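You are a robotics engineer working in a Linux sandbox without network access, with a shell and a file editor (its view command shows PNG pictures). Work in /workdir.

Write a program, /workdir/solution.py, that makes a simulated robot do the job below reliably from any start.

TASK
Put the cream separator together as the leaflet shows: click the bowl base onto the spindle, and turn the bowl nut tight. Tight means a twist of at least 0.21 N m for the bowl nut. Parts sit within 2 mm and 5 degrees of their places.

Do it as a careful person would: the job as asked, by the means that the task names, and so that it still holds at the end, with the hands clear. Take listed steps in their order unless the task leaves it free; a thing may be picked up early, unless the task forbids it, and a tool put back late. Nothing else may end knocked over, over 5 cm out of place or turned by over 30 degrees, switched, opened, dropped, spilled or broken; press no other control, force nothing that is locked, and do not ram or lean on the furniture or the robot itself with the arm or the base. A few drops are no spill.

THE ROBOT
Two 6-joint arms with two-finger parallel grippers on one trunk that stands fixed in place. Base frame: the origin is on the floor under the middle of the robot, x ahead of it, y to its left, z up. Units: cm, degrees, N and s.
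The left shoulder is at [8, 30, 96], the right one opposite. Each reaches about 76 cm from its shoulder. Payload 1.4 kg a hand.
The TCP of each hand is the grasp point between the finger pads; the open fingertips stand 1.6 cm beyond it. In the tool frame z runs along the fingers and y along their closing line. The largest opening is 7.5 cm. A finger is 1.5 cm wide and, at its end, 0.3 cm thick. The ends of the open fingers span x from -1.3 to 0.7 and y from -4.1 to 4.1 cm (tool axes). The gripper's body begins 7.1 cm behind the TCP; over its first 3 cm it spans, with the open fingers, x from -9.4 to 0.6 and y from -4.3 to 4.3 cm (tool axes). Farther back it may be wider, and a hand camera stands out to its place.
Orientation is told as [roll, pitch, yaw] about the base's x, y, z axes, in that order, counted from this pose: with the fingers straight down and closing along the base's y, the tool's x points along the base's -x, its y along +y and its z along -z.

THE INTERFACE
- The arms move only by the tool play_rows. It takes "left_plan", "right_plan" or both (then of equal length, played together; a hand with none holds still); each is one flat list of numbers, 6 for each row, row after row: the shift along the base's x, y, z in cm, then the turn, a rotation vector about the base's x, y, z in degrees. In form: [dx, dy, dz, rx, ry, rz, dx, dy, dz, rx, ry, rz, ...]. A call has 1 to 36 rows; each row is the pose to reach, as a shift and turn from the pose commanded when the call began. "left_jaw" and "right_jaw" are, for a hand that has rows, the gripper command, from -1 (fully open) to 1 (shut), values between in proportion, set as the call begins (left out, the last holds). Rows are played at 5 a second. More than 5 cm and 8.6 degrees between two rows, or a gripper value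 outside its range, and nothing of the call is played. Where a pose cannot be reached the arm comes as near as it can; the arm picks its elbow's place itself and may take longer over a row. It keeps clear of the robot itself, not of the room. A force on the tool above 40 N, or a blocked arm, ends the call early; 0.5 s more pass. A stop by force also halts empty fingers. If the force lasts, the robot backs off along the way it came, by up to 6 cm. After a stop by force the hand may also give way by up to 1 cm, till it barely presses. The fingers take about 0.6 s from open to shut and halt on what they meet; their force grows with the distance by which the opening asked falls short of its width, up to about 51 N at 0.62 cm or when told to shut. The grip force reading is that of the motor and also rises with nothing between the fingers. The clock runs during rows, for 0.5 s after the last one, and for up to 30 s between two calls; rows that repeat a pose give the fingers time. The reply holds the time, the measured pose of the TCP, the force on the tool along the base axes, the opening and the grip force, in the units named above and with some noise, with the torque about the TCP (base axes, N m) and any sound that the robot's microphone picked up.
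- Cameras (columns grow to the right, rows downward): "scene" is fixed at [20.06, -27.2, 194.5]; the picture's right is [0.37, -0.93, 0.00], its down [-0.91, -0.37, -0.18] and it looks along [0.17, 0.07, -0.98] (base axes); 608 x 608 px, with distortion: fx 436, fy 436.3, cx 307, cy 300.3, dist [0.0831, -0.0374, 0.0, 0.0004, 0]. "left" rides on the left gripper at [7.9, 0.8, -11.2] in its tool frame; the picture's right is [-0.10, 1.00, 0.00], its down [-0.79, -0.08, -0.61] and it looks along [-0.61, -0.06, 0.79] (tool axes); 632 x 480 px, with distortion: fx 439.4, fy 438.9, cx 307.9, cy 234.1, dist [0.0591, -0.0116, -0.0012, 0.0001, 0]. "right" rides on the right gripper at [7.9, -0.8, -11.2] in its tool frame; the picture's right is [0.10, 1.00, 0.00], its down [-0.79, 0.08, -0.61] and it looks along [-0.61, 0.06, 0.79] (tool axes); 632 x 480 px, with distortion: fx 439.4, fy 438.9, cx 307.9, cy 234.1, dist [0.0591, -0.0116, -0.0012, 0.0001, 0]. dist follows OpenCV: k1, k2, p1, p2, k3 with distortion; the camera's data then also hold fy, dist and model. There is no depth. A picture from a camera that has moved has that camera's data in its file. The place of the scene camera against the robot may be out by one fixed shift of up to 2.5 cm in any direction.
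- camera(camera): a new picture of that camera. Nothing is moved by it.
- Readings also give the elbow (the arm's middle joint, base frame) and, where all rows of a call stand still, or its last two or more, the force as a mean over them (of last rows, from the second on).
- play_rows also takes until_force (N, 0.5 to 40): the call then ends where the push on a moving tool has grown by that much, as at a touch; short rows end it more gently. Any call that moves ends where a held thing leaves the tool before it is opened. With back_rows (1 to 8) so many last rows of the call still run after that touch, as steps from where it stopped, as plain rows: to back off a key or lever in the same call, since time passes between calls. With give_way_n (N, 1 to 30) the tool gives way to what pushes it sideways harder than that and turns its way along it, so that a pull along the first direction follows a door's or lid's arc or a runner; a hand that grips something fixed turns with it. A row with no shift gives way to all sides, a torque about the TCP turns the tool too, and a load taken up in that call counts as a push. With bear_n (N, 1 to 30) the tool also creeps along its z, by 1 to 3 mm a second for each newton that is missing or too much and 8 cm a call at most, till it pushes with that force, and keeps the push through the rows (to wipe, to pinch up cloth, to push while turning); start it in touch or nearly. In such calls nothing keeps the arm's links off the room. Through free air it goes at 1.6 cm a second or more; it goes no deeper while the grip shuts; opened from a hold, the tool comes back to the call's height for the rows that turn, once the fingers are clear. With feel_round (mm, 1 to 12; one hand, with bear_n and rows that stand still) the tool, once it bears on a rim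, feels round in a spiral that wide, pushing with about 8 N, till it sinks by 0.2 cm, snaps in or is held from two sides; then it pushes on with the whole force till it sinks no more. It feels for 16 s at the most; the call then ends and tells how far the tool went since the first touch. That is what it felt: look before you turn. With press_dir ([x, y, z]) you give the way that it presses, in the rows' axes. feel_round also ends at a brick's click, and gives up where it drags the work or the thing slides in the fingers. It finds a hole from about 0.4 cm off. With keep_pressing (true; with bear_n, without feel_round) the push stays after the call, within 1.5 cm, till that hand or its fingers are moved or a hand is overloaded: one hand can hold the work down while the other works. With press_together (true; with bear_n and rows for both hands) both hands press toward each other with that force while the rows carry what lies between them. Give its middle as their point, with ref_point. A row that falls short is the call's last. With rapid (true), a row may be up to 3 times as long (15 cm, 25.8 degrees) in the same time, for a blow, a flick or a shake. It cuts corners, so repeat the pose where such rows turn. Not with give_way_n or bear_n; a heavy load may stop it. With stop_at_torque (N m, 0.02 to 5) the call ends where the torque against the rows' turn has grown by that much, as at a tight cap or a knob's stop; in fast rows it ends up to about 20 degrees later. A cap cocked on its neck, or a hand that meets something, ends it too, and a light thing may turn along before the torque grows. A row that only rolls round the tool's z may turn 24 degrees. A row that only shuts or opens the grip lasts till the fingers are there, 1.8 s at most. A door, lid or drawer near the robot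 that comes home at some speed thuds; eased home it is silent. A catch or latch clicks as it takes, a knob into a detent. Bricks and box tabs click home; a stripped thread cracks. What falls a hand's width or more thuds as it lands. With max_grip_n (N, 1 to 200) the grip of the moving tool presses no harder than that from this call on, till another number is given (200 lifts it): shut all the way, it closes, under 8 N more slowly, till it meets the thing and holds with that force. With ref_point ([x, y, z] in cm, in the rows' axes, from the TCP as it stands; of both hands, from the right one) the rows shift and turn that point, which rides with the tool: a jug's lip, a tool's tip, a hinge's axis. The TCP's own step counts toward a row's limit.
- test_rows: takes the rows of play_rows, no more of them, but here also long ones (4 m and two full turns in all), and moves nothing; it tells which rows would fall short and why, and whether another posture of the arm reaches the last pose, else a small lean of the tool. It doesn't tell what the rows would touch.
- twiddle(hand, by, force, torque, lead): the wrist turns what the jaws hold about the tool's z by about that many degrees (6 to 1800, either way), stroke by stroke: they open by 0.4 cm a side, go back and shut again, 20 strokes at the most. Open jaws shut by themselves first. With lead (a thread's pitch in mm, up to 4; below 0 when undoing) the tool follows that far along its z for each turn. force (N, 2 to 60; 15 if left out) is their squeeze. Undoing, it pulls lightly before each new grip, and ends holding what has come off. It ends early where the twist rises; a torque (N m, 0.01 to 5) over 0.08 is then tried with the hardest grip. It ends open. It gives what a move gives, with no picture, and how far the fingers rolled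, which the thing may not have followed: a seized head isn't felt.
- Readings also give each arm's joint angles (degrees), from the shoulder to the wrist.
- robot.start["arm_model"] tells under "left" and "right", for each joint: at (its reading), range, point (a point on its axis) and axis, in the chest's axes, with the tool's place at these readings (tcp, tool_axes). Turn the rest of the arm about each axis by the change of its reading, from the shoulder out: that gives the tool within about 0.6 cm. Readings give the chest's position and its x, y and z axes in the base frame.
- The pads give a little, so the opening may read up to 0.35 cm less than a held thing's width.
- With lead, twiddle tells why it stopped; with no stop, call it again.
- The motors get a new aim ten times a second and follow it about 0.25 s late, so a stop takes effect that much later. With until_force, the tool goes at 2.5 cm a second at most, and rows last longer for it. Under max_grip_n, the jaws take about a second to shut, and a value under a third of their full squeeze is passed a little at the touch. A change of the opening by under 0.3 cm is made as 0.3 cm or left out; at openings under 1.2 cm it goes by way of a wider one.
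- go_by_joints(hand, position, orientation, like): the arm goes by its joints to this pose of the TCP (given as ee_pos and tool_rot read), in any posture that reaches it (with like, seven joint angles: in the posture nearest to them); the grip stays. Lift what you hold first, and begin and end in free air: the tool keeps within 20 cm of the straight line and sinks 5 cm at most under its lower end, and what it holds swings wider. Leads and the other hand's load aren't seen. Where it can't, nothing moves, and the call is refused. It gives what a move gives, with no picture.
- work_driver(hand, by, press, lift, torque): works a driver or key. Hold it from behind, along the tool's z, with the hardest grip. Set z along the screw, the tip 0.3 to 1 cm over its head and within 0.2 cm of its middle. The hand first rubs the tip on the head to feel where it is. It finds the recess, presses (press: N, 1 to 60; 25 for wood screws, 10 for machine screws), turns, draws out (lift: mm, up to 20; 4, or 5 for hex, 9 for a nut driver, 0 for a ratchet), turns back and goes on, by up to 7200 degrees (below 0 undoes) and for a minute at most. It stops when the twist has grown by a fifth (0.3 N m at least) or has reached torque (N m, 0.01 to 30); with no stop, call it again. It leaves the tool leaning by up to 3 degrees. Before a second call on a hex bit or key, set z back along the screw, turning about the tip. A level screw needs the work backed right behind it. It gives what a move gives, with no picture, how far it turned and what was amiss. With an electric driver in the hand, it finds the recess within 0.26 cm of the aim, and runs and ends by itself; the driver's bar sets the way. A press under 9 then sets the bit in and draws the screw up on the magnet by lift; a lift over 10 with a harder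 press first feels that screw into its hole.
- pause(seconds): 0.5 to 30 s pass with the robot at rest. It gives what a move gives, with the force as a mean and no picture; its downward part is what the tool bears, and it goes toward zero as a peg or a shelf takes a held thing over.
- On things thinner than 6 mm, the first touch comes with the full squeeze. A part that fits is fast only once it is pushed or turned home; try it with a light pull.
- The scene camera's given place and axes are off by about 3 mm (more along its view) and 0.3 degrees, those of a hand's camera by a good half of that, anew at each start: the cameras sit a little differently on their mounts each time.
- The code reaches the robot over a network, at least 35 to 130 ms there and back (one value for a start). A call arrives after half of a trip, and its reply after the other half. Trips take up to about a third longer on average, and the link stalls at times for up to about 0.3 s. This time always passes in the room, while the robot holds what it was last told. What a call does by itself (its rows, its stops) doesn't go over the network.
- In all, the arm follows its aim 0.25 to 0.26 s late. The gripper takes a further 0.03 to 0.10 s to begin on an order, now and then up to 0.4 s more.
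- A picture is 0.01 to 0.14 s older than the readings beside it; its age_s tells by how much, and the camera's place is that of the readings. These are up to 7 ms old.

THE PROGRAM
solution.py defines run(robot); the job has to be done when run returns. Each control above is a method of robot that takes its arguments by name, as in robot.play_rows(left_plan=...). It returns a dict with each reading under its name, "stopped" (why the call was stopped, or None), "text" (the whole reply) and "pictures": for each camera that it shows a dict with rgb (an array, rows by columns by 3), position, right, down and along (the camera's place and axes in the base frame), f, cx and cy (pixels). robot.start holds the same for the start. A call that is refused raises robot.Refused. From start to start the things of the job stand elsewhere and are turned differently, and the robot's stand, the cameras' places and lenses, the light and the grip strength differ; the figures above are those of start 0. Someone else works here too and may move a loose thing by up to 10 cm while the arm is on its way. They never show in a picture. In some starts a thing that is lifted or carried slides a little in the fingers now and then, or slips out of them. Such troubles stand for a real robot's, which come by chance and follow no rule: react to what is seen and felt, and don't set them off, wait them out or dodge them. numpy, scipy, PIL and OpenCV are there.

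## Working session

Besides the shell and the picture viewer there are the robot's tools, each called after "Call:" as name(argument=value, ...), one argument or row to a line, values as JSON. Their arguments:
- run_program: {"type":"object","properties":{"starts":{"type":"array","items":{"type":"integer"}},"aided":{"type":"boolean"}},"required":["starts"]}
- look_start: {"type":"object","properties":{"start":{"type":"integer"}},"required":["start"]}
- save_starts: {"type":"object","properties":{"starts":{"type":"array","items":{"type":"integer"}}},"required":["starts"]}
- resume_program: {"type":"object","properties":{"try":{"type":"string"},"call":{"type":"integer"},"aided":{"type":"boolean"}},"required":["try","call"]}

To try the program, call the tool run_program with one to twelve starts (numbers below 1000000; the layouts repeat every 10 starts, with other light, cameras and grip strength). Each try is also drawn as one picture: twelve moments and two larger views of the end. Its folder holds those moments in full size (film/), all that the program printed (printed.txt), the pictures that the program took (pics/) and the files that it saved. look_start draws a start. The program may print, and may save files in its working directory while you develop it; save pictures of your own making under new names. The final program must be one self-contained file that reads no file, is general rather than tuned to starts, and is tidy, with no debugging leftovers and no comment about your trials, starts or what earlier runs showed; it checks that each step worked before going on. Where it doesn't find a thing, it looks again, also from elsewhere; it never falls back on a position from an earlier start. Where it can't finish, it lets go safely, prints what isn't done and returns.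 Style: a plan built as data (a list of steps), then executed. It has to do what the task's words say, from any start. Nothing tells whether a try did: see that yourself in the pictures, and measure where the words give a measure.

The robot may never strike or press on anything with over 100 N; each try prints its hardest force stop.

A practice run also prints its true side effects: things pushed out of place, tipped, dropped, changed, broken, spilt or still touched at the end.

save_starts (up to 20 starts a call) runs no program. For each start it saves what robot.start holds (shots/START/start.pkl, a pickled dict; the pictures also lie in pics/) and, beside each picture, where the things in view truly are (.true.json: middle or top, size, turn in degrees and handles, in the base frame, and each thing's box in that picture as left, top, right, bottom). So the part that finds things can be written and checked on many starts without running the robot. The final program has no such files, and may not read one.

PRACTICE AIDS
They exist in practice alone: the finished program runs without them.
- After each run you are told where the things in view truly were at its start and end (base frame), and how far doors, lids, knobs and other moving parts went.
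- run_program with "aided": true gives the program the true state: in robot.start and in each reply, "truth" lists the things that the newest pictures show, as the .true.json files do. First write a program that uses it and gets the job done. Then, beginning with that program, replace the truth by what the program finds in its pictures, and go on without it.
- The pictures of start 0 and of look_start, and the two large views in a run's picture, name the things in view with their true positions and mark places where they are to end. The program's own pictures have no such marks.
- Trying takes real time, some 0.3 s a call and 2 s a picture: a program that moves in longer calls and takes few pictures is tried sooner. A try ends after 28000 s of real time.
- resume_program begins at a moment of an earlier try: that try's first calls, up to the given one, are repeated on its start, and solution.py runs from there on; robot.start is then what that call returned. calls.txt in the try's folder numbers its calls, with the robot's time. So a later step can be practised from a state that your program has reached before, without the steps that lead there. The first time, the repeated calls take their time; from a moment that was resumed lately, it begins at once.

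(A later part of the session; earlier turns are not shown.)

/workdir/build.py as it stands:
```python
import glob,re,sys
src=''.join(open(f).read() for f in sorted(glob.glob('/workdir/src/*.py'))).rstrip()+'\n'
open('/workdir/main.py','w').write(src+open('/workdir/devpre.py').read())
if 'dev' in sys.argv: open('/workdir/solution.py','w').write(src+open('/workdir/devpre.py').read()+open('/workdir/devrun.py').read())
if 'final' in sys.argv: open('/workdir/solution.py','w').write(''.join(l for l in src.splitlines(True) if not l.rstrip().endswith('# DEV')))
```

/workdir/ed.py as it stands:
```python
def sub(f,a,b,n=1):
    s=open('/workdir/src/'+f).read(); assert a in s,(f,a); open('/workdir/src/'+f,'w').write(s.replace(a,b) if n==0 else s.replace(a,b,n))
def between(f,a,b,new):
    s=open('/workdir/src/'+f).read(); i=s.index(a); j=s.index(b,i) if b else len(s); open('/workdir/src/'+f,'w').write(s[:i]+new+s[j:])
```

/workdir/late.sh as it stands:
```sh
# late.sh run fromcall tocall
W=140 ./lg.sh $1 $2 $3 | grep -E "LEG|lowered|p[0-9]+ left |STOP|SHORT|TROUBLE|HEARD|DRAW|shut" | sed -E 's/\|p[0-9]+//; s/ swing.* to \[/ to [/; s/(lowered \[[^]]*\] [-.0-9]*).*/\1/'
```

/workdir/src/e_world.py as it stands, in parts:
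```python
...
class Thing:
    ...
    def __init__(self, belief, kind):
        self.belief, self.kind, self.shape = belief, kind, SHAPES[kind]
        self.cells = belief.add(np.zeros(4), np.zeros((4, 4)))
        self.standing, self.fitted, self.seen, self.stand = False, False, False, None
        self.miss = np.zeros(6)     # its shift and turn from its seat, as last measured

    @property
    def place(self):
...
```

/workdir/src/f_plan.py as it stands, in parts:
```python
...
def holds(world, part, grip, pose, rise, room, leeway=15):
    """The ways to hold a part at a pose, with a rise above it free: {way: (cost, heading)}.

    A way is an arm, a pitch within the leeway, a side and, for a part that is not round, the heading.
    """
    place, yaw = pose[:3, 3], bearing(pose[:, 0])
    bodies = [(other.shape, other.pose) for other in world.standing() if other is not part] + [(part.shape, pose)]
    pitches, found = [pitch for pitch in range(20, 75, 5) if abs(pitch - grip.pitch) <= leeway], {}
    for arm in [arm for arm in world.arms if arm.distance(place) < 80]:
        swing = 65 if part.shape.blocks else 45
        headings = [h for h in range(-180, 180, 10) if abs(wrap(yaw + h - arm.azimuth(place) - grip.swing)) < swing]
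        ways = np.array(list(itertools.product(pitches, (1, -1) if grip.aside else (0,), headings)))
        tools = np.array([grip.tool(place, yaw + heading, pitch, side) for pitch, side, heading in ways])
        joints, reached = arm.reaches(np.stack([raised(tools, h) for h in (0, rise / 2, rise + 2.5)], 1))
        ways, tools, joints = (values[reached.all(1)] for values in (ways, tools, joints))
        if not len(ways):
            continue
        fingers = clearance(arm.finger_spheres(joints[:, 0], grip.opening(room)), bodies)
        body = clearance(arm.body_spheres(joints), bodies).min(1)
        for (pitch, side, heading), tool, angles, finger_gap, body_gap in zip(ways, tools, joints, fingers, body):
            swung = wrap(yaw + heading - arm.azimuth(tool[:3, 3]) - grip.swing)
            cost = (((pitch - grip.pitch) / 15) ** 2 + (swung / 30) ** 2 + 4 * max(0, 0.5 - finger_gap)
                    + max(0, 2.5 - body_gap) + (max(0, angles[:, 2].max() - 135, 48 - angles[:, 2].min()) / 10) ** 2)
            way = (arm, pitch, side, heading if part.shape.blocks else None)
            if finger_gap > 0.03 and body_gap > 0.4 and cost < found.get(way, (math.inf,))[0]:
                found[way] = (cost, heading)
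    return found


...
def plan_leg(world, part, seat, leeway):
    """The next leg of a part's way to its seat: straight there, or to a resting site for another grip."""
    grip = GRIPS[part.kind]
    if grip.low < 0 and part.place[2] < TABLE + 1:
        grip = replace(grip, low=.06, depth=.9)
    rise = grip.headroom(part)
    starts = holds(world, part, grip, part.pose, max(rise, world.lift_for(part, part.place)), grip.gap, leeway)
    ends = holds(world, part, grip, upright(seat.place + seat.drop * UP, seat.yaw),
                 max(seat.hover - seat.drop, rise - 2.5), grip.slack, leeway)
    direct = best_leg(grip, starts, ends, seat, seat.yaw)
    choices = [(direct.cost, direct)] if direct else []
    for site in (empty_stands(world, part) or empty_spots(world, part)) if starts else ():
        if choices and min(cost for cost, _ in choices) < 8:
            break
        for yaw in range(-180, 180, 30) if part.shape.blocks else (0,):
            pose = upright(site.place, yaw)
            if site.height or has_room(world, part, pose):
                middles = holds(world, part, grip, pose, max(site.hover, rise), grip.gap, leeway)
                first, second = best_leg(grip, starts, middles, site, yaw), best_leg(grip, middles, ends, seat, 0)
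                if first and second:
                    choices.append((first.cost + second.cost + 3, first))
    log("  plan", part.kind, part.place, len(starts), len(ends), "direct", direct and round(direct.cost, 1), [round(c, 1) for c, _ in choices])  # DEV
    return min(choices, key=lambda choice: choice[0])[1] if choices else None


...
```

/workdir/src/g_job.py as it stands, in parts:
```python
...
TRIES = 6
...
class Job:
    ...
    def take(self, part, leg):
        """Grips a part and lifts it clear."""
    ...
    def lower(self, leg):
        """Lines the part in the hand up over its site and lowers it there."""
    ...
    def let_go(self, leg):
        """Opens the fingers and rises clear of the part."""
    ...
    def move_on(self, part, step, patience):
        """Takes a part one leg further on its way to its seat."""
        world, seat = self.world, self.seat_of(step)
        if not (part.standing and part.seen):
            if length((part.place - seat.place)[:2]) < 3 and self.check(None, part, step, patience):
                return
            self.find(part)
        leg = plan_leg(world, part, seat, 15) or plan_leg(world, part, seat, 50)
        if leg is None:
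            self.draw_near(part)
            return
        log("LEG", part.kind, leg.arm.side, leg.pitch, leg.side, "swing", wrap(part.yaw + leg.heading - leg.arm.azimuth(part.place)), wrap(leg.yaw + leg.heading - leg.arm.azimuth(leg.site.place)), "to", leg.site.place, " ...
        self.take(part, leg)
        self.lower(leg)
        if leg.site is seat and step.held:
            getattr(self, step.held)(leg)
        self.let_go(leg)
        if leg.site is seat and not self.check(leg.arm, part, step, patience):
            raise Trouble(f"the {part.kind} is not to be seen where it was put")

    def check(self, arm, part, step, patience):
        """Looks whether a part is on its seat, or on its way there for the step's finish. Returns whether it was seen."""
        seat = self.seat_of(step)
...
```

```bash
cd /workdir; for s in 28 29; do grep -v "settle\|look\|aim\|trim\|load" v/m$s/log.txt | grep -B7 -A4 -m1 TROUBLE | sed -E 's/ +/ /g' | cut -c1-200; echo; done; for s in 20 21 32 23 24 25 26 27 28 29; do echo -n "$s: "; grep -h LEG v/m$s/log.txt | awk '{printf "%s:%s%s(%d,%d) ", substr($4,1,4), substr($5,1,1), $6, $(NF-1), $NF}'; echo; done
```

```text
191|p0 route 1 -0.23
197|p0 shut [-0. -0. -0.] 4.96 0.0
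199|p0 route 2 0.0
204|p0 lowered [-0. -0. 0.8] 0.0 [-1.0, 0.3, 0.7]
207|p0 left [0. 0. 0.] 0.8 [0. 0. 0. 0. 0. 0.]
207|p0 plan cone disc [44.01 27.37 76.1 ] 8 7 direct 6.2 [np.float64(6.2)]
207|p0 LEG cone disc right 50 0 swing 3.53 2.17 to [ 58.15 -13.23 86.44] elbow 32.37 90.92
208|p0 TROUBLE there is no free way for the arm 
208|p0 plan cone disc [44.01 27.37 76.1 ] 8 7 direct 6.2 [np.float64(6.2)]
208|p0 LEG cone disc right 50 0 swing 3.53 2.17 to [ 58.15 -13.23 86.44] elbow 32.37 90.92
209|p0 TROUBLE there is no free way for the arm 
209|p0 plan cone disc [44.01 27.37 76.1 ] 8 7 direct 6.2 [np.float64(6.2)]

192|p0 route 3 -2.35
199|p0 shut [-0. -0. -0.] 4.96 0.0
201|p0 route 3 0.0
206|p0 lowered [-0. -0. 0.8] 0.0 [0.4, -0.3, 0.1]
209|p0 left [0. 0. 0.] 0.8 [0. 0. 0. 0. 0. 0.]
209|p0 plan cone disc [42.53 30.18 76.1 ] 7 7 direct 7.0 [np.float64(7.0)]
209|p0 LEG cone disc right 55 0 swing 1.28 2.11 to [ 57.91 -13.22 86.44] elbow 34.01 98.73
210|p0 TROUBLE there is no free way for the arm 
210|p0 plan cone disc [42.53 30.18 76.1 ] 7 7 direct 7.0 [np.float64(7.0)]
210|p0 LEG cone disc right 55 0 swing 1.28 2.11 to [ 57.91 -13.22 86.44] elbow 34.01 98.73
211|p0 TROUBLE there is no free way for the arm 
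211|p0 plan cone disc [42.53 30.18 76.1 ] 7 7 direct 7.0 [np.float64(7.0)]

20: base:r25(130,96) seal:r55(142,128) dist:r25(145,83) disc:r25(151,91) disc:r25(143,91) disc:r35(140,105) disc:r35(137,105) disc:r35(125,105) disc:r40(130,111) disc:r35(110,105) disc:r30(138,94) hood:r40(116,106) nut:r40(46,109) guar:r40(125,104) spou:r40(72,111) spou:r40(54,108) cham:r40(97,106) floa:r45(53,109) tank:r35(52,90) stop:r70(46,126) 
21: base:r30(131,55) seal:r55(143,98) dist:r35(137,52) disc:r45(115,82) disc:r45(98,82) disc:r40(63,73) disc:r40(66,73) disc:r45(42,82) disc:r50(50,90) disc:l40(118,114) disc:r40(109,73) disc:r40(87,69) hood:r40(135,66) nut:r40(100,71) guar:r40(109,64) spou:l45(46,47) spou:r35(138,55) spou:r50(51,56) cham:r40(105,66) floa:r40(72,62) tank:l35(47,73) tank:r40(132,56) stop:r55(43,74) 
32: base:r35(133,67) seal:r55(133,98) dist:r40(117,65) disc:r45(121,82) disc:r45(105,82) disc:r45(86,82) disc:r40(74,73) disc:r40(47,73) disc:r45(57,82) disc:l40(120,109) disc:r40(115,73) disc:r40(93,69) hood:r40(127,65) nut:r40(123,70) guar:r40(109,63) spou:l45(48,45) spou:r35(139,54) spou:r45(63,59) cham:r40(95,66) floa:r40(88,62) tank:l35(67,56) tank:r40(134,55) stop:r50(61,64) 
23: base:r30(129,56) seal:r55(138,99) dist:r40(121,65) disc:r45(115,82) disc:r45(97,82) disc:r40(66,73) disc:r40(64,73) disc:r45(42,82) disc:r50(44,90) disc:l40(126,123) disc:r40(109,73) disc:r40(89,69) hood:r40(134,66) nut:r40(77,71) guar:r40(110,64) spou:r45(39,61) spou:r40(55,75) cham:r40(95,67) floa:r40(109,63) tank:l30(55,69) tank:r40(131,56) stop:r55(47,75) 
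24: base:r30(129,56) seal:r55(136,98) dist:r35(136,53) disc:r45(121,82) disc:r45(105,82) disc:r45(85,82) disc:r40(74,73) disc:r40(45,73) disc:r45(54,82) disc:l40(120,112) disc:r40(115,73) disc:r40(94,69) hood:r40(132,66) nut:r40(102,71) guar:r40(110,63) spou:r50(34,86) spou:r45(43,68) cham:r40(106,67) floa:r40(91,63) tank:l30(55,52) tank:r40(134,55) stop:r50(45,64) 
25: base:r30(126,56) seal:r55(136,98) dist:r40(135,65) disc:r45(128,82) disc:r45(112,82) disc:r40(85,73) disc:r40(86,73) disc:r40(61,73) disc:r40(55,73) disc:r50(47,90) disc:r40(103,69) hood:r40(126,66) nut:r40(110,71) guar:r40(107,65) spou:r45(46,72) spou:r40(55,140) spou:r40(132,75) cham:r40(96,67) floa:r40(55,63) tank:l35(57,55) tank:r40(134,55) stop:r60(50,84) 
26: base:r35(132,67) seal:r55(133,98) dist:r35(137,52) disc:r45(119,82) disc:r45(100,82) disc:r40(71,73) disc:r40(67,73) disc:r45(49,82) disc:r50(49,90) disc:l40(116,118) disc:r40(113,73) disc:r40(95,69) hood:r40(130,66) nut:r40(117,71) guar:r40(105,64) spou:l40(44,44) spou:r35(139,55) spou:r40(50,74) cham:r40(94,66) floa:r40(91,62) tank:l35(51,73) tank:r40(132,56) stop:r50(46,64) 
27: base:r35(129,67) seal:r55(138,98) dist:r40(120,65) disc:r45(106,82) disc:r45(86,82) disc:r45(54,82) disc:r45(57,82) disc:l40(118,122) disc:r40(100,73) disc:l35(135,116) disc:r40(100,73) disc:l40(120,122) disc:r40(100,73) disc:r40(76,69) hood:r40(122,66) nut:r40(119,71) guar:r40(105,63) spou:r45(45,139) spou:r40(118,71) spou:r45(44,57) cham:r40(95,66) floa:r40(90,62) tank:l30(52,70) tank:r40(129,57) stop:r50(51,64) 
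28: base:r30(132,56) seal:r55(138,98) dist:r40(125,65) disc:r45(110,82) disc:r45(92,82) disc:r40(56,73) disc:r40(55,73) disc:l40(113,116) disc:r40(104,73) disc:r50(32,90) disc:r50(32,90) disc:r50(32,90) disc:r50(32,90) disc:r50(32,90) disc:r50(32,90) disc:r50(32,90) disc:r50(32,90) disc:r50(32,90) disc:r50(32,90) disc:r50(32,90) disc:r50(32,90) disc:r40(83,69) hood:r40(132,66) nut:r40(114,71) guar:r40(105,65) spou:r45(45,63) spou:r45(41,68) cham:r40(87,67) floa:r40(95,63) tank:l35(51,79) tank:r40(131,55) stop:r55(43,75) 
29: base:r30(123,57) seal:r55(139,99) dist:r40(116,66) disc:r45(105,83) disc:r45(86,83) disc:r45(53,83) disc:r45(57,83) disc:l40(118,121) disc:r40(99,74) disc:r55(34,98) disc:r55(34,98) disc:r55(34,98) disc:r55(34,98) disc:r55(34,98) disc:r55(34,98) disc:r55(34,98) disc:r55(34,98) disc:r55(34,98) disc:r55(34,98) disc:r55(34,98) disc:r55(34,98) disc:r40(75,70) hood:r40(135,67) nut:r40(118,72) guar:r40(106,64) spou:r45(42,139) spou:r40(131,53) spou:r45(46,84) cham:r40(76,68) floa:r40(49,64) tank:l35(51,78) tank:r40(130,56) stop:r50(118,65) 
```

```bash
cd /workdir; python3 - <<'E'
from ed import *
sub('f_plan.py','min(cost for cost, _ in choices) < 8','min(cost for cost, _ in choices) < 4.5')
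sub('f_plan.py','''            cost = (((pitch - grip.pitch) / 15) ** 2 + (swung / 30) ** 2 + 4 * max(0, 0.5 - finger_gap)
                    + max(0, 2.5 - body_gap) + (max(0, angles[:, 2].max() - 135, 48 - angles[:, 2].min()) / 10) ** 2)
''','''            cramp = max(0, angles[:, 2].max() - 135, 46 - angles[:, 2].min())
            cost = (((pitch - grip.pitch) / 15) ** 2 + (swung / 30) ** 2 + (cramp / 10) ** 2 + 4 * max(0, 0.5 - finger_gap)
                    + max(0, 2.5 - body_gap) + part.failures.count((arm, pitch)))
''')
sub('e_world.py','''as last measured
''','''as last measured
        self.failures = []          # the arm and the pitch of each grip that has failed on it
''')
sub('g_job.py','''        self.take(part, leg)
        self.lower(leg)
        if leg.site is seat and step.held:
            getattr(self, step.held)(leg)
        self.let_go(leg)
''','''        try:
            self.take(part, leg)
            self.lower(leg)
            if leg.site is seat and step.held:
                getattr(self, step.held)(leg)
        except Trouble:
            part.failures.append((leg.arm, leg.pitch))
            raise
        self.let_go(leg)
''')
E
python3 build.py; (OMP_NUM_THREADS=1 python3 mock.py 20 21 32 23 24 > /tmp/m1.txt 2>&1 &  OMP_NUM_THREADS=1 python3 mock.py 25 26 27 28 29 > /tmp/m2.txt 2>&1; wait); cat /tmp/m1.txt /tmp/m2.txt | cut -c1-200;  for s in 20 21 32 23 24 25 26 27 28 29; do echo -n "$s: "; grep -h LEG v/m$s/log.txt | awk '{if ($(NF-1)<47 || $NF<47 || $5=="left") printf "%s:%s%s(%d,%d) ", substr($4,1,4), substr($5,1,1), $6, $(NF-1), $NF} END {print NR}'; done
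```

```text
20 cpu 83 sim 1112 calls 504
21 cpu 103 sim 1312 calls 563
32 cpu 105 sim 1310 calls 563
23 cpu 89 sim 1273 calls 550
24 cpu 83 sim 1257 calls 543
25 cpu 106 sim 1262 calls 553
26 cpu 87 sim 1321 calls 573
27 cpu 122 sim 1389 calls 595
28 cpu 109 sim 1353 calls 575
29 cpu 99 sim 1409 calls 606
20: nut:r40(46,109) stop:r65(34,120) 20
21: disc:r45(42,82) disc:l40(118,114) spou:l45(46,47) tank:l35(47,73) stop:r55(43,74) 23
32: disc:l40(120,109) spou:l45(48,45) tank:l35(67,56) 23
23: disc:r45(42,82) disc:r50(44,90) disc:l40(126,123) spou:r45(39,61) tank:l30(55,69) 22
24: disc:r40(45,73) disc:l40(120,112) spou:r50(34,86) spou:r45(43,68) tank:l30(55,52) stop:r50(45,64) 22
25: spou:r45(46,72) tank:l35(57,55) 22
26: disc:l40(116,118) spou:l40(44,44) tank:l35(51,73) stop:r50(46,64) 23
27: disc:r40(46,73) disc:l40(118,122) disc:l35(135,116) disc:l40(120,122) spou:r45(45,139) spou:r45(44,57) tank:l30(52,70) 25
28: disc:l40(113,116) disc:l40(137,116) disc:l40(116,116) spou:r45(45,63) spou:r45(41,68) tank:l35(51,79) stop:r55(43,75) 24
29: disc:l40(118,121) disc:l35(136,115) disc:l40(121,121) spou:r45(42,139) spou:r45(46,84) tank:l35(51,78) 25
```

```bash
cd /workdir; cat > cfg.py <<'E'
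STEPS=range(20)
SET=dict(TRIES=4)
E
python3 build.py dev; python3 -c "import solution"; df -h /workdir | tail -1; du -sh runs
```

```text
/dev/vda        252G  7.1G   75G   9% /
5.6G	runs
```

Call:
run_program(
  starts=[70,71,72,73,74,75,76,77,78,79],
  aided=true,
)

```text
start 70: the program ran to its end; ended at 1498 s after 654 calls; force stops 0; side effects: none; picture: runs/025_start70/film.png
truly, at the start (base frame, cm): bowl seal middle [31.9, -59.2, 76.2], turned -75.0 degrees; milk distributor middle [33.2, -32.4, 76.7], turned -112.0 degrees; cone disc middle [32.5, 1.7, 76.7], turned -95.0 degrees; cone disc middle [31.7, -6.5, 76.7], turned -95.0 degrees; cone disc middle [30.9, -14.6, 76.7], turned -95.0 degrees; cone disc middle [30.1, -22.8, 76.7], turned -95.0 degrees; cone disc middle [40.6, 0.9, 76.7], turned -95.0 degrees; cone disc middle [39.8, -7.2, 76.7], turned -95.0 degrees; cone disc middle [39.1, -15.4, 76.7], turned -95.0 degrees; top disc middle [38.3, -23.6, 77.6], turned -95.0 degrees; bowl hood middle [30.6, -68.6, 77.6], turned -89.0 degrees; bowl guard middle [44.2, -48.3, 76.7], turned -95.0 degrees; skim spout middle [54.8, -14.8, 75.2], turned 73.0 degrees; cream spout middle [68.1, -42.8, 75.2], turned -79.0 degrees; float chamber middle [47.7, -61.7, 76.2], turned -92.0 degrees; milk float middle [53.1, -74.6, 75.0], turned -54.0 degrees
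truly, at the end (base frame, cm): milk distributor middle [48.5, -33.0, 86.6], turned -68.0 degrees; cone disc middle [48.4, -33.0, 87.0], turned -137.0 degrees; cone disc middle [48.4, -33.0, 85.8], turned -129.0 degrees; cone disc middle [48.5, -33.0, 85.4], turned -124.0 degrees; cone disc middle [48.5, -33.0, 85.0], turned -116.0 degrees; cone disc middle [48.5, -33.0, 87.4], turned -137.0 degrees; cone disc middle [48.4, -33.0, 86.6], turned -107.0 degrees; cone disc middle [48.4, -33.0, 86.2], turned -99.0 degrees; top disc middle [48.5, -33.0, 88.7], turned -100.0 degrees; bowl guard middle [48.5, -32.9, 84.5], turned -75.0 degrees; skim spout middle [47.2, -30.6, 88.0], turned 120.0 degrees; cream spout middle [47.7, -34.7, 90.0], turned -120.0 degrees; float chamber middle [48.7, -32.8, 93.0], turned -50.0 degrees; milk tank middle [48.8, -32.8, 97.9], turned -127.0 degrees; tank stopper middle [48.9, -32.9, 99.4], turned -82.0 degrees; bowl base middle [48.5, -33.0, 87.1], turned -42.0 degrees
Trying again, as the milk distributor is not where it was.
Trying again, as the tank stopper does not sit in its place.
Trying again, as the tank stopper is not where it was.
all done
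real 3160 cpu 173 calls 654 pics 167

start 71: the program ran to its end; ended at 1904 s after 805 calls; force stops 0; side effects: none; picture: runs/025_start71/film.png
truly, at the start (base frame, cm): bowl seal middle [42.1, -37.8, 76.2], turned -77.0 degrees; milk distributor middle [40.1, -20.8, 76.7], turned -85.0 degrees; cone disc middle [43.0, 26.0, 76.7], turned -90.0 degrees; cone disc middle [43.0, 17.8, 76.7], turned -90.0 degrees; cone disc middle [43.1, 9.6, 76.7], turned -90.0 degrees; cone disc middle [43.2, 1.4, 76.7], turned -90.0 degrees; cone disc middle [51.2, 26.1, 76.7], turned -90.0 degrees; cone disc middle [51.2, 17.9, 76.7], turned -90.0 degrees; cone disc middle [51.3, 9.7, 76.7], turned -90.0 degrees; top disc middle [51.4, 1.5, 77.6], turned -90.0 degrees; bowl hood middle [40.1, -48.2, 77.6], turned -91.0 degrees; bowl guard middle [54.6, -28.4, 76.7], turned -85.0 degrees; skim spout middle [66.7, 3.8, 75.2], turned 60.0 degrees; cream spout middle [74.5, -29.0, 75.2], turned -62.0 degrees; float chamber middle [54.6, -41.7, 76.2], turned -90.0 degrees; milk float middle [60.0, -54.9, 75.0], turned -101.0 degrees
truly, at the end (base frame, cm): bowl guard middle [58.5, -13.0, 84.5], turned -74.0 degrees; skim spout middle [57.2, -10.6, 88.0], turned 118.0 degrees; cream spout middle [57.4, -14.8, 90.0], turned -119.0 degrees; float chamber middle [58.4, -13.1, 93.0], turned -59.0 degrees; milk tank middle [58.4, -13.1, 97.9], turned -140.0 degrees; tank stopper middle [58.4, -13.1, 99.4], turned -45.0 degrees; seal rest middle [42.1, -37.8, 75.0], turned -77.0 degrees
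Trying again, as the cone disc is not where it was.
Trying again, as the cone disc is not where it was.
Trying again, as the cone disc is not where it was.
Trying again, as a pose was out of reach.
all done
real 3626 cpu 253 calls 805 pics 197

start 72: the program ran to its end; ended at 2528 s after 1092 calls; force stops 0; side effects: none; picture: runs/025_start72/film.png
truly, at the start (base frame, cm): bowl seal middle [43.5, -38.0, 76.2], turned -90.0 degrees; milk distributor middle [48.2, -12.0, 76.7], turned -88.0 degrees; cone disc middle [42.5, 23.4, 76.7], turned -89.0 degrees; cone disc middle [42.7, 15.2, 76.7], turned -89.0 degrees; cone disc middle [42.9, 7.0, 76.7], turned -89.0 degrees; cone disc middle [43.1, -1.2, 76.7], turned -89.0 degrees; cone disc middle [50.7, 23.6, 76.7], turned -89.0 degrees; cone disc middle [50.9, 15.4, 76.7], turned -89.0 degrees; cone disc middle [51.1, 7.2, 76.7], turned -89.0 degrees; top disc middle [51.3, -1.0, 77.6], turned -89.0 degrees; bowl hood middle [43.2, -48.2, 77.6], turned -121.0 degrees; bowl guard middle [54.4, -28.1, 76.7], turned -98.0 degrees; skim spout middle [67.4, 6.5, 75.2], turned 73.0 degrees; cream spout middle [70.6, -29.3, 75.2], turned -73.0 degrees; float chamber middle [57.5, -41.5, 76.2], turned -90.0 degrees; milk float middle [54.0, -57.5, 75.0], turned -101.0 degrees
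truly, at the end (base frame, cm): bowl guard middle [58.5, -13.1, 84.5], turned -93.0 degrees; skim spout middle [57.1, -10.7, 88.0], turned 121.0 degrees; cream spout middle [57.5, -14.8, 90.0], turned -120.0 degrees; milk tank middle [58.7, -12.9, 97.9], turned -129.0 degrees; tank stopper middle [58.7, -13.0, 99.4], turned -61.0 degrees; seal rest middle [43.5, -38.0, 75.0], turned -90.0 degrees
Trying again, as the hand does not come to rest over its place.
Trying again, as the hand does not come to rest over its place.
Trying again, as the hand does not come to rest over its place.
all done
real 3863 cpu 266 calls 1092 pics 232

start 73: the program ran to its end; ended at 819 s after 337 calls; force stops 1, the hardest at 40 N; side effects: none; picture: runs/025_start73/film.png
truly, at the start (base frame, cm): bowl seal middle [41.2, -36.4, 76.2], turned -77.0 degrees; milk distributor middle [46.1, -11.9, 76.7], turned -81.0 degrees; cone disc middle [40.9, 28.4, 76.7], turned -90.0 degrees; cone disc middle [40.9, 20.2, 76.7], turned -90.0 degrees; cone disc middle [41.0, 12.0, 76.7], turned -90.0 degrees; cone disc middle [41.0, 3.8, 76.7], turned -90.0 degrees; cone disc middle [49.1, 28.5, 76.7], turned -90.0 degrees; cone disc middle [49.1, 20.3, 76.7], turned -90.0 degrees; cone disc middle [49.2, 12.1, 76.7], turned -90.0 degrees; top disc middle [49.2, 3.9, 77.6], turned -90.0 degrees; bowl hood middle [40.8, -47.1, 77.6], turned -99.0 degrees; bowl guard middle [54.1, -27.2, 76.7], turned -87.0 degrees; skim spout middle [65.3, 5.7, 75.2], turned 74.0 degrees; cream spout middle [76.4, -29.5, 75.2], turned -112.0 degrees; float chamber middle [57.5, -42.1, 76.2], turned -83.0 degrees; milk float middle [47.4, -55.4, 75.0], turned -90.0 degrees
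truly, at the end (base frame, cm): bowl seal middle [58.5, -13.1, 83.3], turned -18.0 degrees; milk distributor middle [58.5, -13.0, 86.6], turned -84.0 degrees; cone disc middle [41.1, 3.5, 76.9], turned -130.0 degrees; cone disc middle [58.4, -13.0, 86.2], turned -127.0 degrees; cone disc middle [58.4, -13.0, 85.4], turned -124.0 degrees; cone disc middle [58.4, -13.0, 85.0], turned -119.0 degrees; cone disc middle [49.0, 28.3, 76.7], turned -90.0 degrees; cone disc middle [58.4, -13.0, 86.6], turned -138.0 degrees; top disc middle [49.2, 3.7, 77.6], turned -90.0 degrees; bowl hood middle [40.8, -47.1, 77.6], turned -99.0 degrees; bowl guard middle [54.1, -27.2, 76.7], turned -87.0 degrees; skim spout middle [65.3, 5.7, 75.2], turned 74.0 degrees; cream spout middle [76.4, -29.5, 75.2], turned -112.0 degrees; float chamber middle [57.5, -42.1, 76.2], turned -83.0 degrees; milk float middle [47.4, -55.4, 75.0], turned -90.0 degrees; milk tank middle [64.1, 25.5, 77.3], turned -85.0 degrees
Trying again, as stopped in row 2 (right hand): the force on the tool passed its limit at 40 N (the readings are from after the stop); the commanded pose is now the measured one.
Trying again, as there is no free way for the arm.
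Trying again, as the cone disc is not where it was.
Trying again, as the cone disc is not to be seen standing on the table.
it(PLAN[i])
                                     ~~~~~~~^^^^^^^^^
  File "solution.py", line 2065, in fit
    raise Trouble(trouble) from trouble
<run_path>.Trouble: the cone disc is not where it was

real 964 cpu 131 calls 337 pics 99

start 74: the program ran to its end; ended at 1661 s after 655 calls; force stops 0; side effects: none; picture: runs/025_start74/film.png
truly, at the start (base frame, cm): bowl seal middle [42.9, -39.1, 76.2], turned -99.0 degrees; milk distributor middle [40.1, -19.0, 76.7], turned -84.0 degrees; cone disc middle [42.2, 23.8, 76.7], turned -89.0 degrees; cone disc middle [42.3, 15.6, 76.7], turned -89.0 degrees; cone disc middle [42.4, 7.4, 76.7], turned -89.0 degrees; cone disc middle [42.5, -0.8, 76.7], turned -89.0 degrees; cone disc middle [50.4, 23.9, 76.7], turned -89.0 degrees; cone disc middle [50.5, 15.7, 76.7], turned -89.0 degrees; cone disc middle [50.6, 7.5, 76.7], turned -89.0 degrees; top disc middle [50.7, -0.7, 77.6], turned -89.0 degrees; bowl hood middle [40.7, -49.3, 77.6], turned -90.0 degrees; bowl guard middle [54.0, -27.3, 76.7], turned -94.0 degrees; skim spout middle [65.0, 5.7, 75.2], turned 74.0 degrees; cream spout middle [73.3, -33.9, 75.2], turned -89.0 degrees; float chamber middle [54.0, -41.8, 76.2], turned -92.0 degrees; milk float middle [55.8, -52.3, 75.0], turned -105.0 degrees
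truly, at the end (base frame, cm): bowl seal middle [58.5, -13.0, 83.2], turned -30.0 degrees; milk distributor middle [58.5, -13.0, 86.6], turned -85.0 degrees; cone disc middle [58.5, -13.0, 86.9], turned -121.0 degrees; cone disc middle [58.5, -13.0, 86.1], turned -116.0 degrees; cone disc middle [58.5, -13.0, 85.4], turned -114.0 degrees; cone disc middle [58.5, -13.0, 85.0], turned -112.0 degrees; cone disc middle [58.5, -13.0, 87.3], turned -126.0 degrees; cone disc middle [58.5, -13.0, 86.5], turned -121.0 degrees; cone disc middle [58.5, -13.0, 85.7], turned -86.0 degrees; top disc middle [58.5, -13.0, 88.6], turned -91.0 degrees; bowl hood middle [58.5, -13.0, 87.1], turned -39.0 degrees; bowl guard middle [54.0, -27.3, 76.7], turned -94.0 degrees; skim spout middle [65.0, 5.7, 75.2], turned 74.0 degrees; cream spout middle [73.3, -33.9, 75.2], turned -89.0 degrees; float chamber middle [60.6, -43.6, 76.2], turned -92.0 degrees; milk float middle [55.8, -52.3, 75.0], turned -105.0 degrees
Trying again, as the bowl nut does not come tight.
Trying again, as the bowl nut does not come tight.
Trying again, as the bowl nut does not come tight.
fit(PLAN[i])
                                     ~~~~~~~^^^^^^^^^
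  File "solution.py", line 2065, in fit
    raise Trouble(trouble) from trouble
<run_path>.Trouble: the bowl nut does not come tight

real 5145 cpu 140 calls 655 pics 122

start 75: the program ran to its end; ended at 1779 s after 747 calls; force stops 0; side effects: none; picture: runs/025_start75/film.png
truly, at the start (base frame, cm): bowl seal middle [42.3, -37.2, 76.2], turned -93.0 degrees; milk distributor middle [43.1, -19.2, 76.7], turned -88.0 degrees; cone disc middle [40.8, 22.4, 76.7], turned -92.0 degrees; cone disc middle [40.6, 14.2, 76.7], turned -92.0 degrees; cone disc middle [40.4, 6.0, 76.7], turned -92.0 degrees; cone disc middle [40.2, -2.2, 76.7], turned -92.0 degrees; cone disc middle [49.0, 22.2, 76.7], turned -92.0 degrees; cone disc middle [48.8, 14.0, 76.7], turned -92.0 degrees; cone disc middle [48.6, 5.8, 76.7], turned -92.0 degrees; top disc middle [48.4, -2.4, 77.6], turned -92.0 degrees; bowl hood middle [44.0, -48.4, 77.6], turned -99.0 degrees; bowl guard middle [54.9, -26.8, 76.7], turned -112.0 degrees; skim spout middle [63.4, 6.8, 75.2], turned 77.0 degrees; cream spout middle [77.2, -23.6, 75.2], turned -67.0 degrees; float chamber middle [57.0, -42.5, 76.2], turned -94.0 degrees; milk float middle [62.4, -57.4, 75.0], turned -57.0 degrees
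truly, at the end (base frame, cm): bowl guard middle [58.5, -13.0, 84.5], turned -101.0 degrees; skim spout middle [57.2, -10.6, 88.0], turned 119.0 degrees; cream spout middle [57.6, -14.6, 90.0], turned -121.0 degrees; float chamber middle [58.7, -12.9, 93.0], turned -64.0 degrees; milk tank middle [58.7, -12.8, 97.9], turned -140.0 degrees; tank stopper middle [58.6, -12.8, 99.4], turned -45.0 degrees; seal rest middle [42.3, -37.2, 75.0], turned -93.0 degrees
Trying again, as the bowl hood is not where it was.
all done
real 3334 cpu 222 calls 747 pics 182

start 76: the program ran to its end; ended at 1950 s after 830 calls; force stops 0; side effects: none; picture: runs/025_start76/film.png
truly, at the start (base frame, cm): bowl seal middle [43.8, -38.2, 76.2], turned -95.0 degrees; milk distributor middle [39.9, -19.4, 76.7], turned -84.0 degrees; cone disc middle [43.7, 26.1, 76.7], turned -96.0 degrees; cone disc middle [42.9, 17.9, 76.7], turned -96.0 degrees; cone disc middle [42.1, 9.8, 76.7], turned -96.0 degrees; cone disc middle [41.3, 1.6, 76.7], turned -96.0 degrees; cone disc middle [51.9, 25.2, 76.7], turned -96.0 degrees; cone disc middle [51.0, 17.1, 76.7], turned -96.0 degrees; cone disc middle [50.2, 8.9, 76.7], turned -96.0 degrees; top disc middle [49.4, 0.8, 77.6], turned -96.0 degrees; bowl hood middle [42.3, -48.4, 77.6], turned -112.0 degrees; bowl guard middle [56.0, -28.0, 76.7], turned -94.0 degrees; skim spout middle [64.9, 4.5, 75.2], turned 70.0 degrees; cream spout middle [76.1, -25.2, 75.2], turned -109.0 degrees; float chamber middle [57.7, -43.0, 76.2], turned -90.0 degrees; milk float middle [55.0, -54.6, 75.0], turned -114.0 degrees
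truly, at the end (base frame, cm): bowl guard middle [58.5, -13.0, 84.5], turned -86.0 degrees; skim spout middle [57.1, -10.6, 88.0], turned 121.0 degrees; cream spout middle [57.6, -14.7, 90.0], turned -121.0 degrees; float chamber middle [58.7, -12.9, 93.0], turned -60.0 degrees; milk tank middle [58.8, -12.9, 97.9], turned -130.0 degrees; tank stopper middle [58.8, -12.9, 99.4], turned -60.0 degrees; seal rest middle [43.8, -38.2, 75.0], turned -95.0 degrees
Trying again, as there is no free way for the arm.
Trying again, as there is no free way for the arm.
Trying again, as the cone disc does not sit in its place.
Trying again, as the cream spout does not sit in its place.
all done
real 3657 cpu 228 calls 830 pics 210

start 77: the program ran to its end; ended at 2159 s after 899 calls; force stops 0; side effects: none; picture: runs/025_start77/film.png
truly, at the start (base frame, cm): bowl seal middle [44.6, -38.9, 76.2], turned -80.0 degrees; milk distributor middle [48.7, -18.2, 76.7], turned -85.0 degrees; cone disc middle [42.4, 31.0, 76.7], turned -89.0 degrees; cone disc middle [42.6, 22.8, 76.7], turned -89.0 degrees; cone disc middle [42.7, 14.6, 76.7], turned -89.0 degrees; cone disc middle [42.9, 6.4, 76.7], turned -89.0 degrees; cone disc middle [50.6, 31.1, 76.7], turned -89.0 degrees; cone disc middle [50.8, 22.9, 76.7], turned -89.0 degrees; cone disc middle [50.9, 14.7, 76.7], turned -89.0 degrees; top disc middle [51.1, 6.6, 77.6], turned -89.0 degrees; bowl hood middle [45.0, -49.4, 77.6], turned -84.0 degrees; bowl guard middle [56.1, -29.3, 76.7], turned -91.0 degrees; skim spout middle [67.2, 3.1, 75.2], turned 40.0 degrees; cream spout middle [73.5, -30.5, 75.2], turned -73.0 degrees; float chamber middle [57.5, -43.0, 76.2], turned -91.0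 degrees; milk float middle [55.8, -53.4, 75.0], turned -88.0 degrees
truly, at the end (base frame, cm): bowl guard middle [58.4, -13.0, 84.5], turned -84.0 degrees; skim spout middle [57.1, -10.6, 88.0], turned 121.0 degrees; cream spout middle [57.5, -14.7, 90.0], turned -121.0 degrees; milk tank middle [58.7, -12.8, 97.9], turned -106.0 degrees; tank stopper middle [58.7, -12.8, 99.4], turned -26.0 degrees; seal rest middle [44.6, -38.9, 75.0], turned -80.0 degrees
Trying again, as the bowl nut does not come tight.
all done
real 4088 cpu 236 calls 899 pics 202

start 78: the program ran to its end; ended at 1956 s after 795 calls; force stops 0; side effects: none; picture: runs/025_start78/film.png
truly, at the start (base frame, cm): bowl seal middle [44.1, -37.6, 76.2], turned -79.0 degrees; milk distributor middle [46.7, -17.5, 76.7], turned -94.0 degrees; cone disc middle [44.0, 28.4, 76.7], turned -91.0 degrees; cone disc middle [43.9, 20.2, 76.7], turned -91.0 degrees; cone disc middle [43.7, 12.0, 76.7], turned -91.0 degrees; cone disc middle [43.5, 3.8, 76.7], turned -91.0 degrees; cone disc middle [52.2, 28.2, 76.7], turned -91.0 degrees; cone disc middle [52.1, 20.0, 76.7], turned -91.0 degrees; cone disc middle [51.9, 11.8, 76.7], turned -91.0 degrees; top disc middle [51.7, 3.6, 77.6], turned -91.0 degrees; bowl hood middle [41.0, -49.1, 77.6], turned -95.0 degrees; bowl guard middle [55.2, -27.5, 76.7], turned -92.0 degrees; skim spout middle [64.9, 4.5, 75.2], turned 70.0 degrees; cream spout middle [73.8, -26.9, 75.2], turned -79.0 degrees; float chamber middle [59.7, -42.6, 76.2], turned -92.0 degrees; milk float middle [52.1, -57.1, 75.0], turned -112.0 degrees
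truly, at the end (base frame, cm): bowl guard middle [58.5, -13.0, 84.5], turned -82.0 degrees; skim spout middle [57.1, -10.7, 88.0], turned 119.0 degrees; cream spout middle [57.5, -14.8, 90.0], turned -118.0 degrees; milk tank middle [58.6, -13.0, 97.9], turned -134.0 degrees; tank stopper middle [58.6, -13.0, 99.4], turned -57.0 degrees
truly, parts that move: separator crank turns from 0 (shut) to 360 (open) degrees: 0 at the start, 0 to 0 on the way, 0 at the end
Trying again, as the peg is not where it was.
Trying again, as the milk float is not where it was.
all done
real 3494 cpu 239 calls 795 pics 199

start 79: the program ran to its end; ended at 2171 s after 883 calls; force stops 0; side effects: none; picture: runs/025_start79/film.png
truly, at the start (base frame, cm): bowl seal middle [41.0, -37.4, 76.2], turned -93.0 degrees; milk distributor middle [45.8, -6.9, 76.7], turned -84.0 degrees; cone disc middle [42.3, 31.1, 76.7], turned -88.0 degrees; cone disc middle [42.6, 22.9, 76.7], turned -88.0 degrees; cone disc middle [43.0, 14.7, 76.7], turned -88.0 degrees; cone disc middle [43.3, 6.5, 76.7], turned -88.0 degrees; cone disc middle [50.5, 31.4, 76.7], turned -88.0 degrees; cone disc middle [50.8, 23.2, 76.7], turned -88.0 degrees; cone disc middle [51.2, 15.1, 76.7], turned -88.0 degrees; top disc middle [51.5, 6.9, 77.6], turned -88.0 degrees; bowl hood middle [40.8, -47.0, 77.6], turned -90.0 degrees; bowl guard middle [55.7, -28.9, 76.7], turned -93.0 degrees; skim spout middle [67.1, 2.9, 75.2], turned 41.0 degrees; cream spout middle [79.1, -26.3, 75.2], turned -117.0 degrees; float chamber middle [62.9, -42.2, 76.2], turned -86.0 degrees; milk float middle [64.3, -55.9, 75.0], turned -54.0 degrees
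truly, at the end (base frame, cm): bowl guard middle [58.5, -13.0, 84.5], turned -83.0 degrees; skim spout middle [57.2, -10.6, 88.0], turned 118.0 degrees; cream spout middle [57.6, -14.8, 90.0], turned -118.0 degrees; float chamber middle [58.7, -13.0, 93.0], turned -46.0 degrees; milk tank middle [58.7, -12.9, 97.9], turned -158.0 degrees; tank stopper middle [58.7, -13.0, 99.4], turned -44.0 degrees; seal rest middle [41.0, -37.4, 75.0], turned -93.0 degrees
Trying again, as the bowl nut does not come tight.
all done
real 4736 cpu 260 calls 883 pics 212
```

```bash
cd /workdir; ls runs | tail -12 | tr '\n' ' '; echo; for s in 70 74 77; do echo "== $s"; grep -E "stroke|  nut |started|TROUBLE.*nut|HEARD" runs/025_start$s/log.txt | sed -E -e 's/ +/ /g' -e 's/\[ /[/g' -e 's/(^|[^0-9])0\./\1./g' -e 's/stroke //; s/swing /s/; s/twist False/F/; s/twist True/T/; s/\|p[0-9]+//' | cut -c1-70 | awk '{printf "%s; ", $0}' | cut -c1-5200; echo; done
```

```text
024_start67 024_start69 025_start70 025_start71 025_start72 025_start73 025_start74 025_start75 025_start76 025_start77 025_start78 025_start79 
== 70
45 HEARD ['heard: snap']; 345 started [-.1 .11 .95] .79; 363 0 .89 s-56.15 F .06 3.13 13.4 up -.19; 367 1 .84 s-55.67 F .06 3.12 14.1 up -.26; 371 2 .79 s-56.2 F .08 3.07 12.0 up -.18; 375 3 .75 s-56.07 F .06 3.12 13.2 up -.22; 376 nut .7; 380 4 .7 s-55.78 F .03 3.14 13.2 up -.21; 384 5 .65 s-55.82 F .02 3.07 13.1 up -.19; 388 6 .61 s-55.9 F .09 3.09 13.5 up -.18; 392 7 .56 s-55.99 F .04 3.14 13.1 up -.21; 393 nut .52; 397 8 .52 s-56.16 F .09 3.11 14.0 up -.29; 401 9 .47 s-55.86 F .02 3.07 12.6 up -.28; 405 10 .43 s-55.74 F .02 3.12 14.0 up -.21; 409 11 .38 s-55.83 F .04 3.13 12.1 up -.22; 410 nut .33; 414 12 .33 s-56.09 F .04 3.08 13.6 up -.32; 418 13 .28 s-55.75 F .04 3.1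 13.0 up -.25; 422 14 .23 s-55.77 F .06 3.14 13.5 up -.25; 426 15 .19 s-55.91 F -.02 3.1 14.1 up -.27; 427 nut .14; 431 16 .14 s-55.78 F .05 3.09 13.7 up -.33; 435 17 .1 s-55.19 F .06 3.11 29.8 up -.31; 439 18 .05 s-55.67 F .09 3.06 29.6 up -.19; 443 19 .0 s-55.58 T .44 3.06 30.0 up -.16; 444 nut .0; 448 20 .0 s-55.64 F .31 3.08 28.7 up -.21; 452 21 0 s-55.43 T .41 3.07 27.3 up -.13; 453 nut .02; 

== 74
48 HEARD ['heard: snap']; 345 started [. .04 .84] .94; 358 0 .8 s-55.59 F .04 3.13 13.1 up -.05; 362 1 .76 s-55.59 F .04 3.07 12.2 up -.11; 366 2 .71 s-55.79 F .05 3.13 13.5 up -.46; 370 3 .66 s-55.93 F .08 3.15 13.8 up -.08; 371 nut .63; 375 4 .63 s-55.64 F .08 3.07 11.6 up .1; 379 5 .59 s-55.93 F .07 3.11 13.9 up .01; 383 6 .54 s-56.0 F .04 3.15 13.4 up -.09; 387 7 .49 s-56.04 F .05 3.07 12.7 up -.07; 388 nut .46; 392 8 .46 s-55.68 F .04 3.13 13.7 up -.38; 396 9 .41 s-56.02 F .08 3.15 13.9 up -.14; 400 10 .37 s-55.94 F .04 3.11 13.2 up -.55; 404 11 .32 s-55.86 F .07 3.07 12.4 up -.01; 405 nut .27; 409 12 .27 s-56.48 F .02 3.13 13.8 up -.07; 413 13 .23 s-55.27 F .02 3.13 13.6 up .01; 417 14 .18 s-55.94 F -.03 3.07 11.3 up -.07; 421 15 .13 s-55.42 F .06 3.11 13.6 up .01; 422 nut .08; 426 16 .08 s-55.8 F .09 3.11 30.6 up -.05; 430 17 .03 s-55.69 F .07 3.02 28.9 up .04; 434 18 0 s-55.95 F .14 3.07 30.2 up -.07; 438 19 0 s-55.61 F .14 3.09 30.2 up -.16; 439 nut -.01; 443 20 -.01 s-55.39 F .19 3.09 28.8 up -.21; 447 21 0 s-55.94 F -.01 3.07 26.3 up -.22; 451 22 0 s-55.86 F -.05 3.04 30.6 up -.08; 455 23 0 s-47.61 F -.02 .0 28.1 up -.83; 456 nut .0; 460 24 .0 s-55.94 F .04 3.04 30.0 up -.25; 464 25 0 s-55.35 F .01 3.04 30.0 up -.26; 468 26 0 s-55.71 F .11 3.04 29.8 up -.28; 472 27 0 s-55.62 F .11 3.04 30.1 up -.27; 473 nut .0; 477 28 .0 s-55.76 F .05 3.04 30.2 up -.21; 479 TROUBLE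 the bowl nut does not come tight ; 488 0 .0 s-55.74 F .09 3.04 30.1 up -.23; 492 1 0 s-55.59 F .09 3.04 30.0 up -.19; 496 2 0 s-55.96 F .06 3.04 29.6 up -.2; 500 3 0 s-55.82 F .03 3.04 29.8 up -.19; 501 nut -.01; 505 4 -.01 s-56.2 F .08 3.04 29.6 up -.22; 509 5 0 s-55.69 F .07 3.04 30.4 up -.26; 513 6 0 s-56.22 F -.0 3.04 29.9 up -.24; 517 7 0 s-56.32 F -.02 3.04 30.3 up -.23; 518 nut -.02; 522 8 -.02 s-56.23 F -.14 3.04 30.6 up -.21; 526 9 0 s-55.75 F .06 3.04 30.2 up -.25; 530 10 0 s-55.76 F -.01 3.04 29.7 up -.24; 534 11 0 s-55.86 F -.0 3.04 30.1 up -.22; 535 nut -.01; 537 TROUBLE the bowl nut does not come tight ; 546 0 -.01 s-55.47 F .09 3.07 27.2 up -.21; 550 1 0 s-56.09 F .04 3.04 30.3 up -.21; 554 2 0 s-55.78 F .26 3.0 28.0 up -.24; 558 3 0 s-55.88 F .01 3.04 30.0 up -.21; 559 nut -.01; 563 4 -.01 s-56.26 F -.02 3.04 29.9 up -.18; 567 5 0 s-55.51 F .06 3.04 30.5 up -.26; 571 6 0 s-56.1 F .03 3.04 30.0 up -.26; 575 7 0 s-56.23 F .02 3.04 29.3 up -.25; 576 nut -.02; 580 8 -.02 s-55.97 F .04 3.04 26.2 up -.22; 584 9 0 s-56.05 F .07 3.04 30.6 up -.26; 588 10 0 s-56.15 F .04 3.04 29.7 up -.25; 592 11 0 s-56.17 F .2 3.0 26.6 up -.21; 593 nut -.03; 595 TROUBLE the bowl nut does not come tight ; 606 0 -.03 s-55.79 F .05 3.04 29.9 up -.21; 610 1 0 s-56.06 F .04 3.04 30.5 up -.22; 614 2 0 s-55.72 F .07 3.04 30.1 up -.24; 618 3 0 s-55.77 F .03 3.04 30.4 up -.22; 619 nut -.02; 623 4 -.02 s-55.95 F .07 3.04 29.9 up -.22; 627 5 0 s-55.97 F .05 3.04 26.9 up -.22; 631 6 0 s-56.08 F .08 3.07 26.6 up -.26; 635 7 0 s-56.4 F -.02 3.04 26.2 up -.17; 636 nut -.02; 640 8 -.02 s-55.94 F -.0 3.04 29.9 up -.27; 644 9 0 s-56.21 F -.02 3.04 30.2 up -.24; 648 10 0 s-55.89 F .21 3.0 26.4 up -.26; 652 11 0 s-56.18 F .02 3.04 29.8 up -.25; 653 nut -.02; 655 TROUBLE the bowl nut does not come tight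 ; 

== 77
47 HEARD ['heard: snap']; 394 started [.03 -.02 .84] .57; 412 0 .84 s-55.81 F .03 3.06 14.3 up .01; 416 1 .79 s-56.3 F .11 3.09 15.3 up -.04; 420 2 .74 s-55.87 F .04 3.13 15.2 up -.1; 424 3 .7 s-56.14 F -.0 3.09 13.8 up -.31; 425 nut .66; 429 4 .66 s-56.26 F .09 3.06 15.5 up -.24; 433 5 .61 s-56.23 F .06 3.13 15.4 up -.1; 437 6 .56 s-55.89 F .08 3.13 14.5 up -.14; 441 7 .52 s-55.76 F .07 3.06 13.9 up -.07; 442 nut .49; 446 8 .49 s-56.17 F .02 3.09 14.8 up -.06; 450 9 .45 s-55.97 F -.03 3.13 14.9 up -.09; 454 10 .4 s-56.34 F .02 3.06 12.5 up -.11; 458 11 .35 s-56.04 F .03 3.09 14.5 up -.1; 459 nut .3; 463 12 .3 s-56.44 F .08 3.16 8.9 up -.09; 467 13 .25 s-56.56 F .08 3.09 15.4 up -.54; 471 14 .21 s-55.99 F .08 3.06 14.2 up -.08; 475 15 .16 s-56.03 F .03 3.13 15.3 up -.17; 476 nut .09; 480 16 .09 s-56.09 F .02 3.09 33.0 up -.05; 484 17 .05 s-56.4 F .04 3.03 32.4 up -.17; 488 18 .0 s-56.07 F .17 3.06 32.8 up -.27; 492 19 0 s-55.7 F .25 3.09 32.2 up -.19; 493 nut -.02; 497 20 -.02 s-55.8 F .1 3.09 31.7 up -.08; 501 21 0 s-55.71 F .11 3.09 32.3 up -.22; 505 22 0 s-55.48 F .2 3.09 32.9 up -.25; 509 23 0 s-25.9 F .03 .0 .1 up 1.08; 510 nut -.0; 514 24 -.0 s26.62 F .03 3.06 31.5 up -.27; 518 25 0 s-18.43 F -.0 .0 43.2 up 1.07; 522 26 0 s-55.05 F .25 3.09 31.6 up -.28; 526 27 0 s-55.29 F .14 2.99 31.2 up -.24; 527 nut -.03; 531 28 -.03 s-55.54 F .13 2.99 30.8 up -.2; 533 TROUBLE the bowl nut does not come tight ; 549 0 .0 s-55.27 F .26 3.09 31.6 up -.22; 553 1 0 s-55.4 F .01 3.03 31.2 up -.15; 557 2 0 s-55.34 F .27 3.09 35.6 up -.19; 561 3 0 s-55.11 F .16 3.09 35.6 up -.2; 562 nut -.03; 566 4 -.03 s-55.24 F .28 3.09 35.5 up -.22; 570 5 0 s-54.79 T .35 3.09 35.9 up -.24; 571 nut -.02; 575 6 -.02 s-54.56 F .3 3.09 34.6 up -.18; 579 7 0 s-55.0 F .31 3.09 35.1 up -.23; 580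 nut -.03; 584 8 -.03 s-54.95 T .41 3.09 35.0 up -.22; 585 nut -.02; 
```

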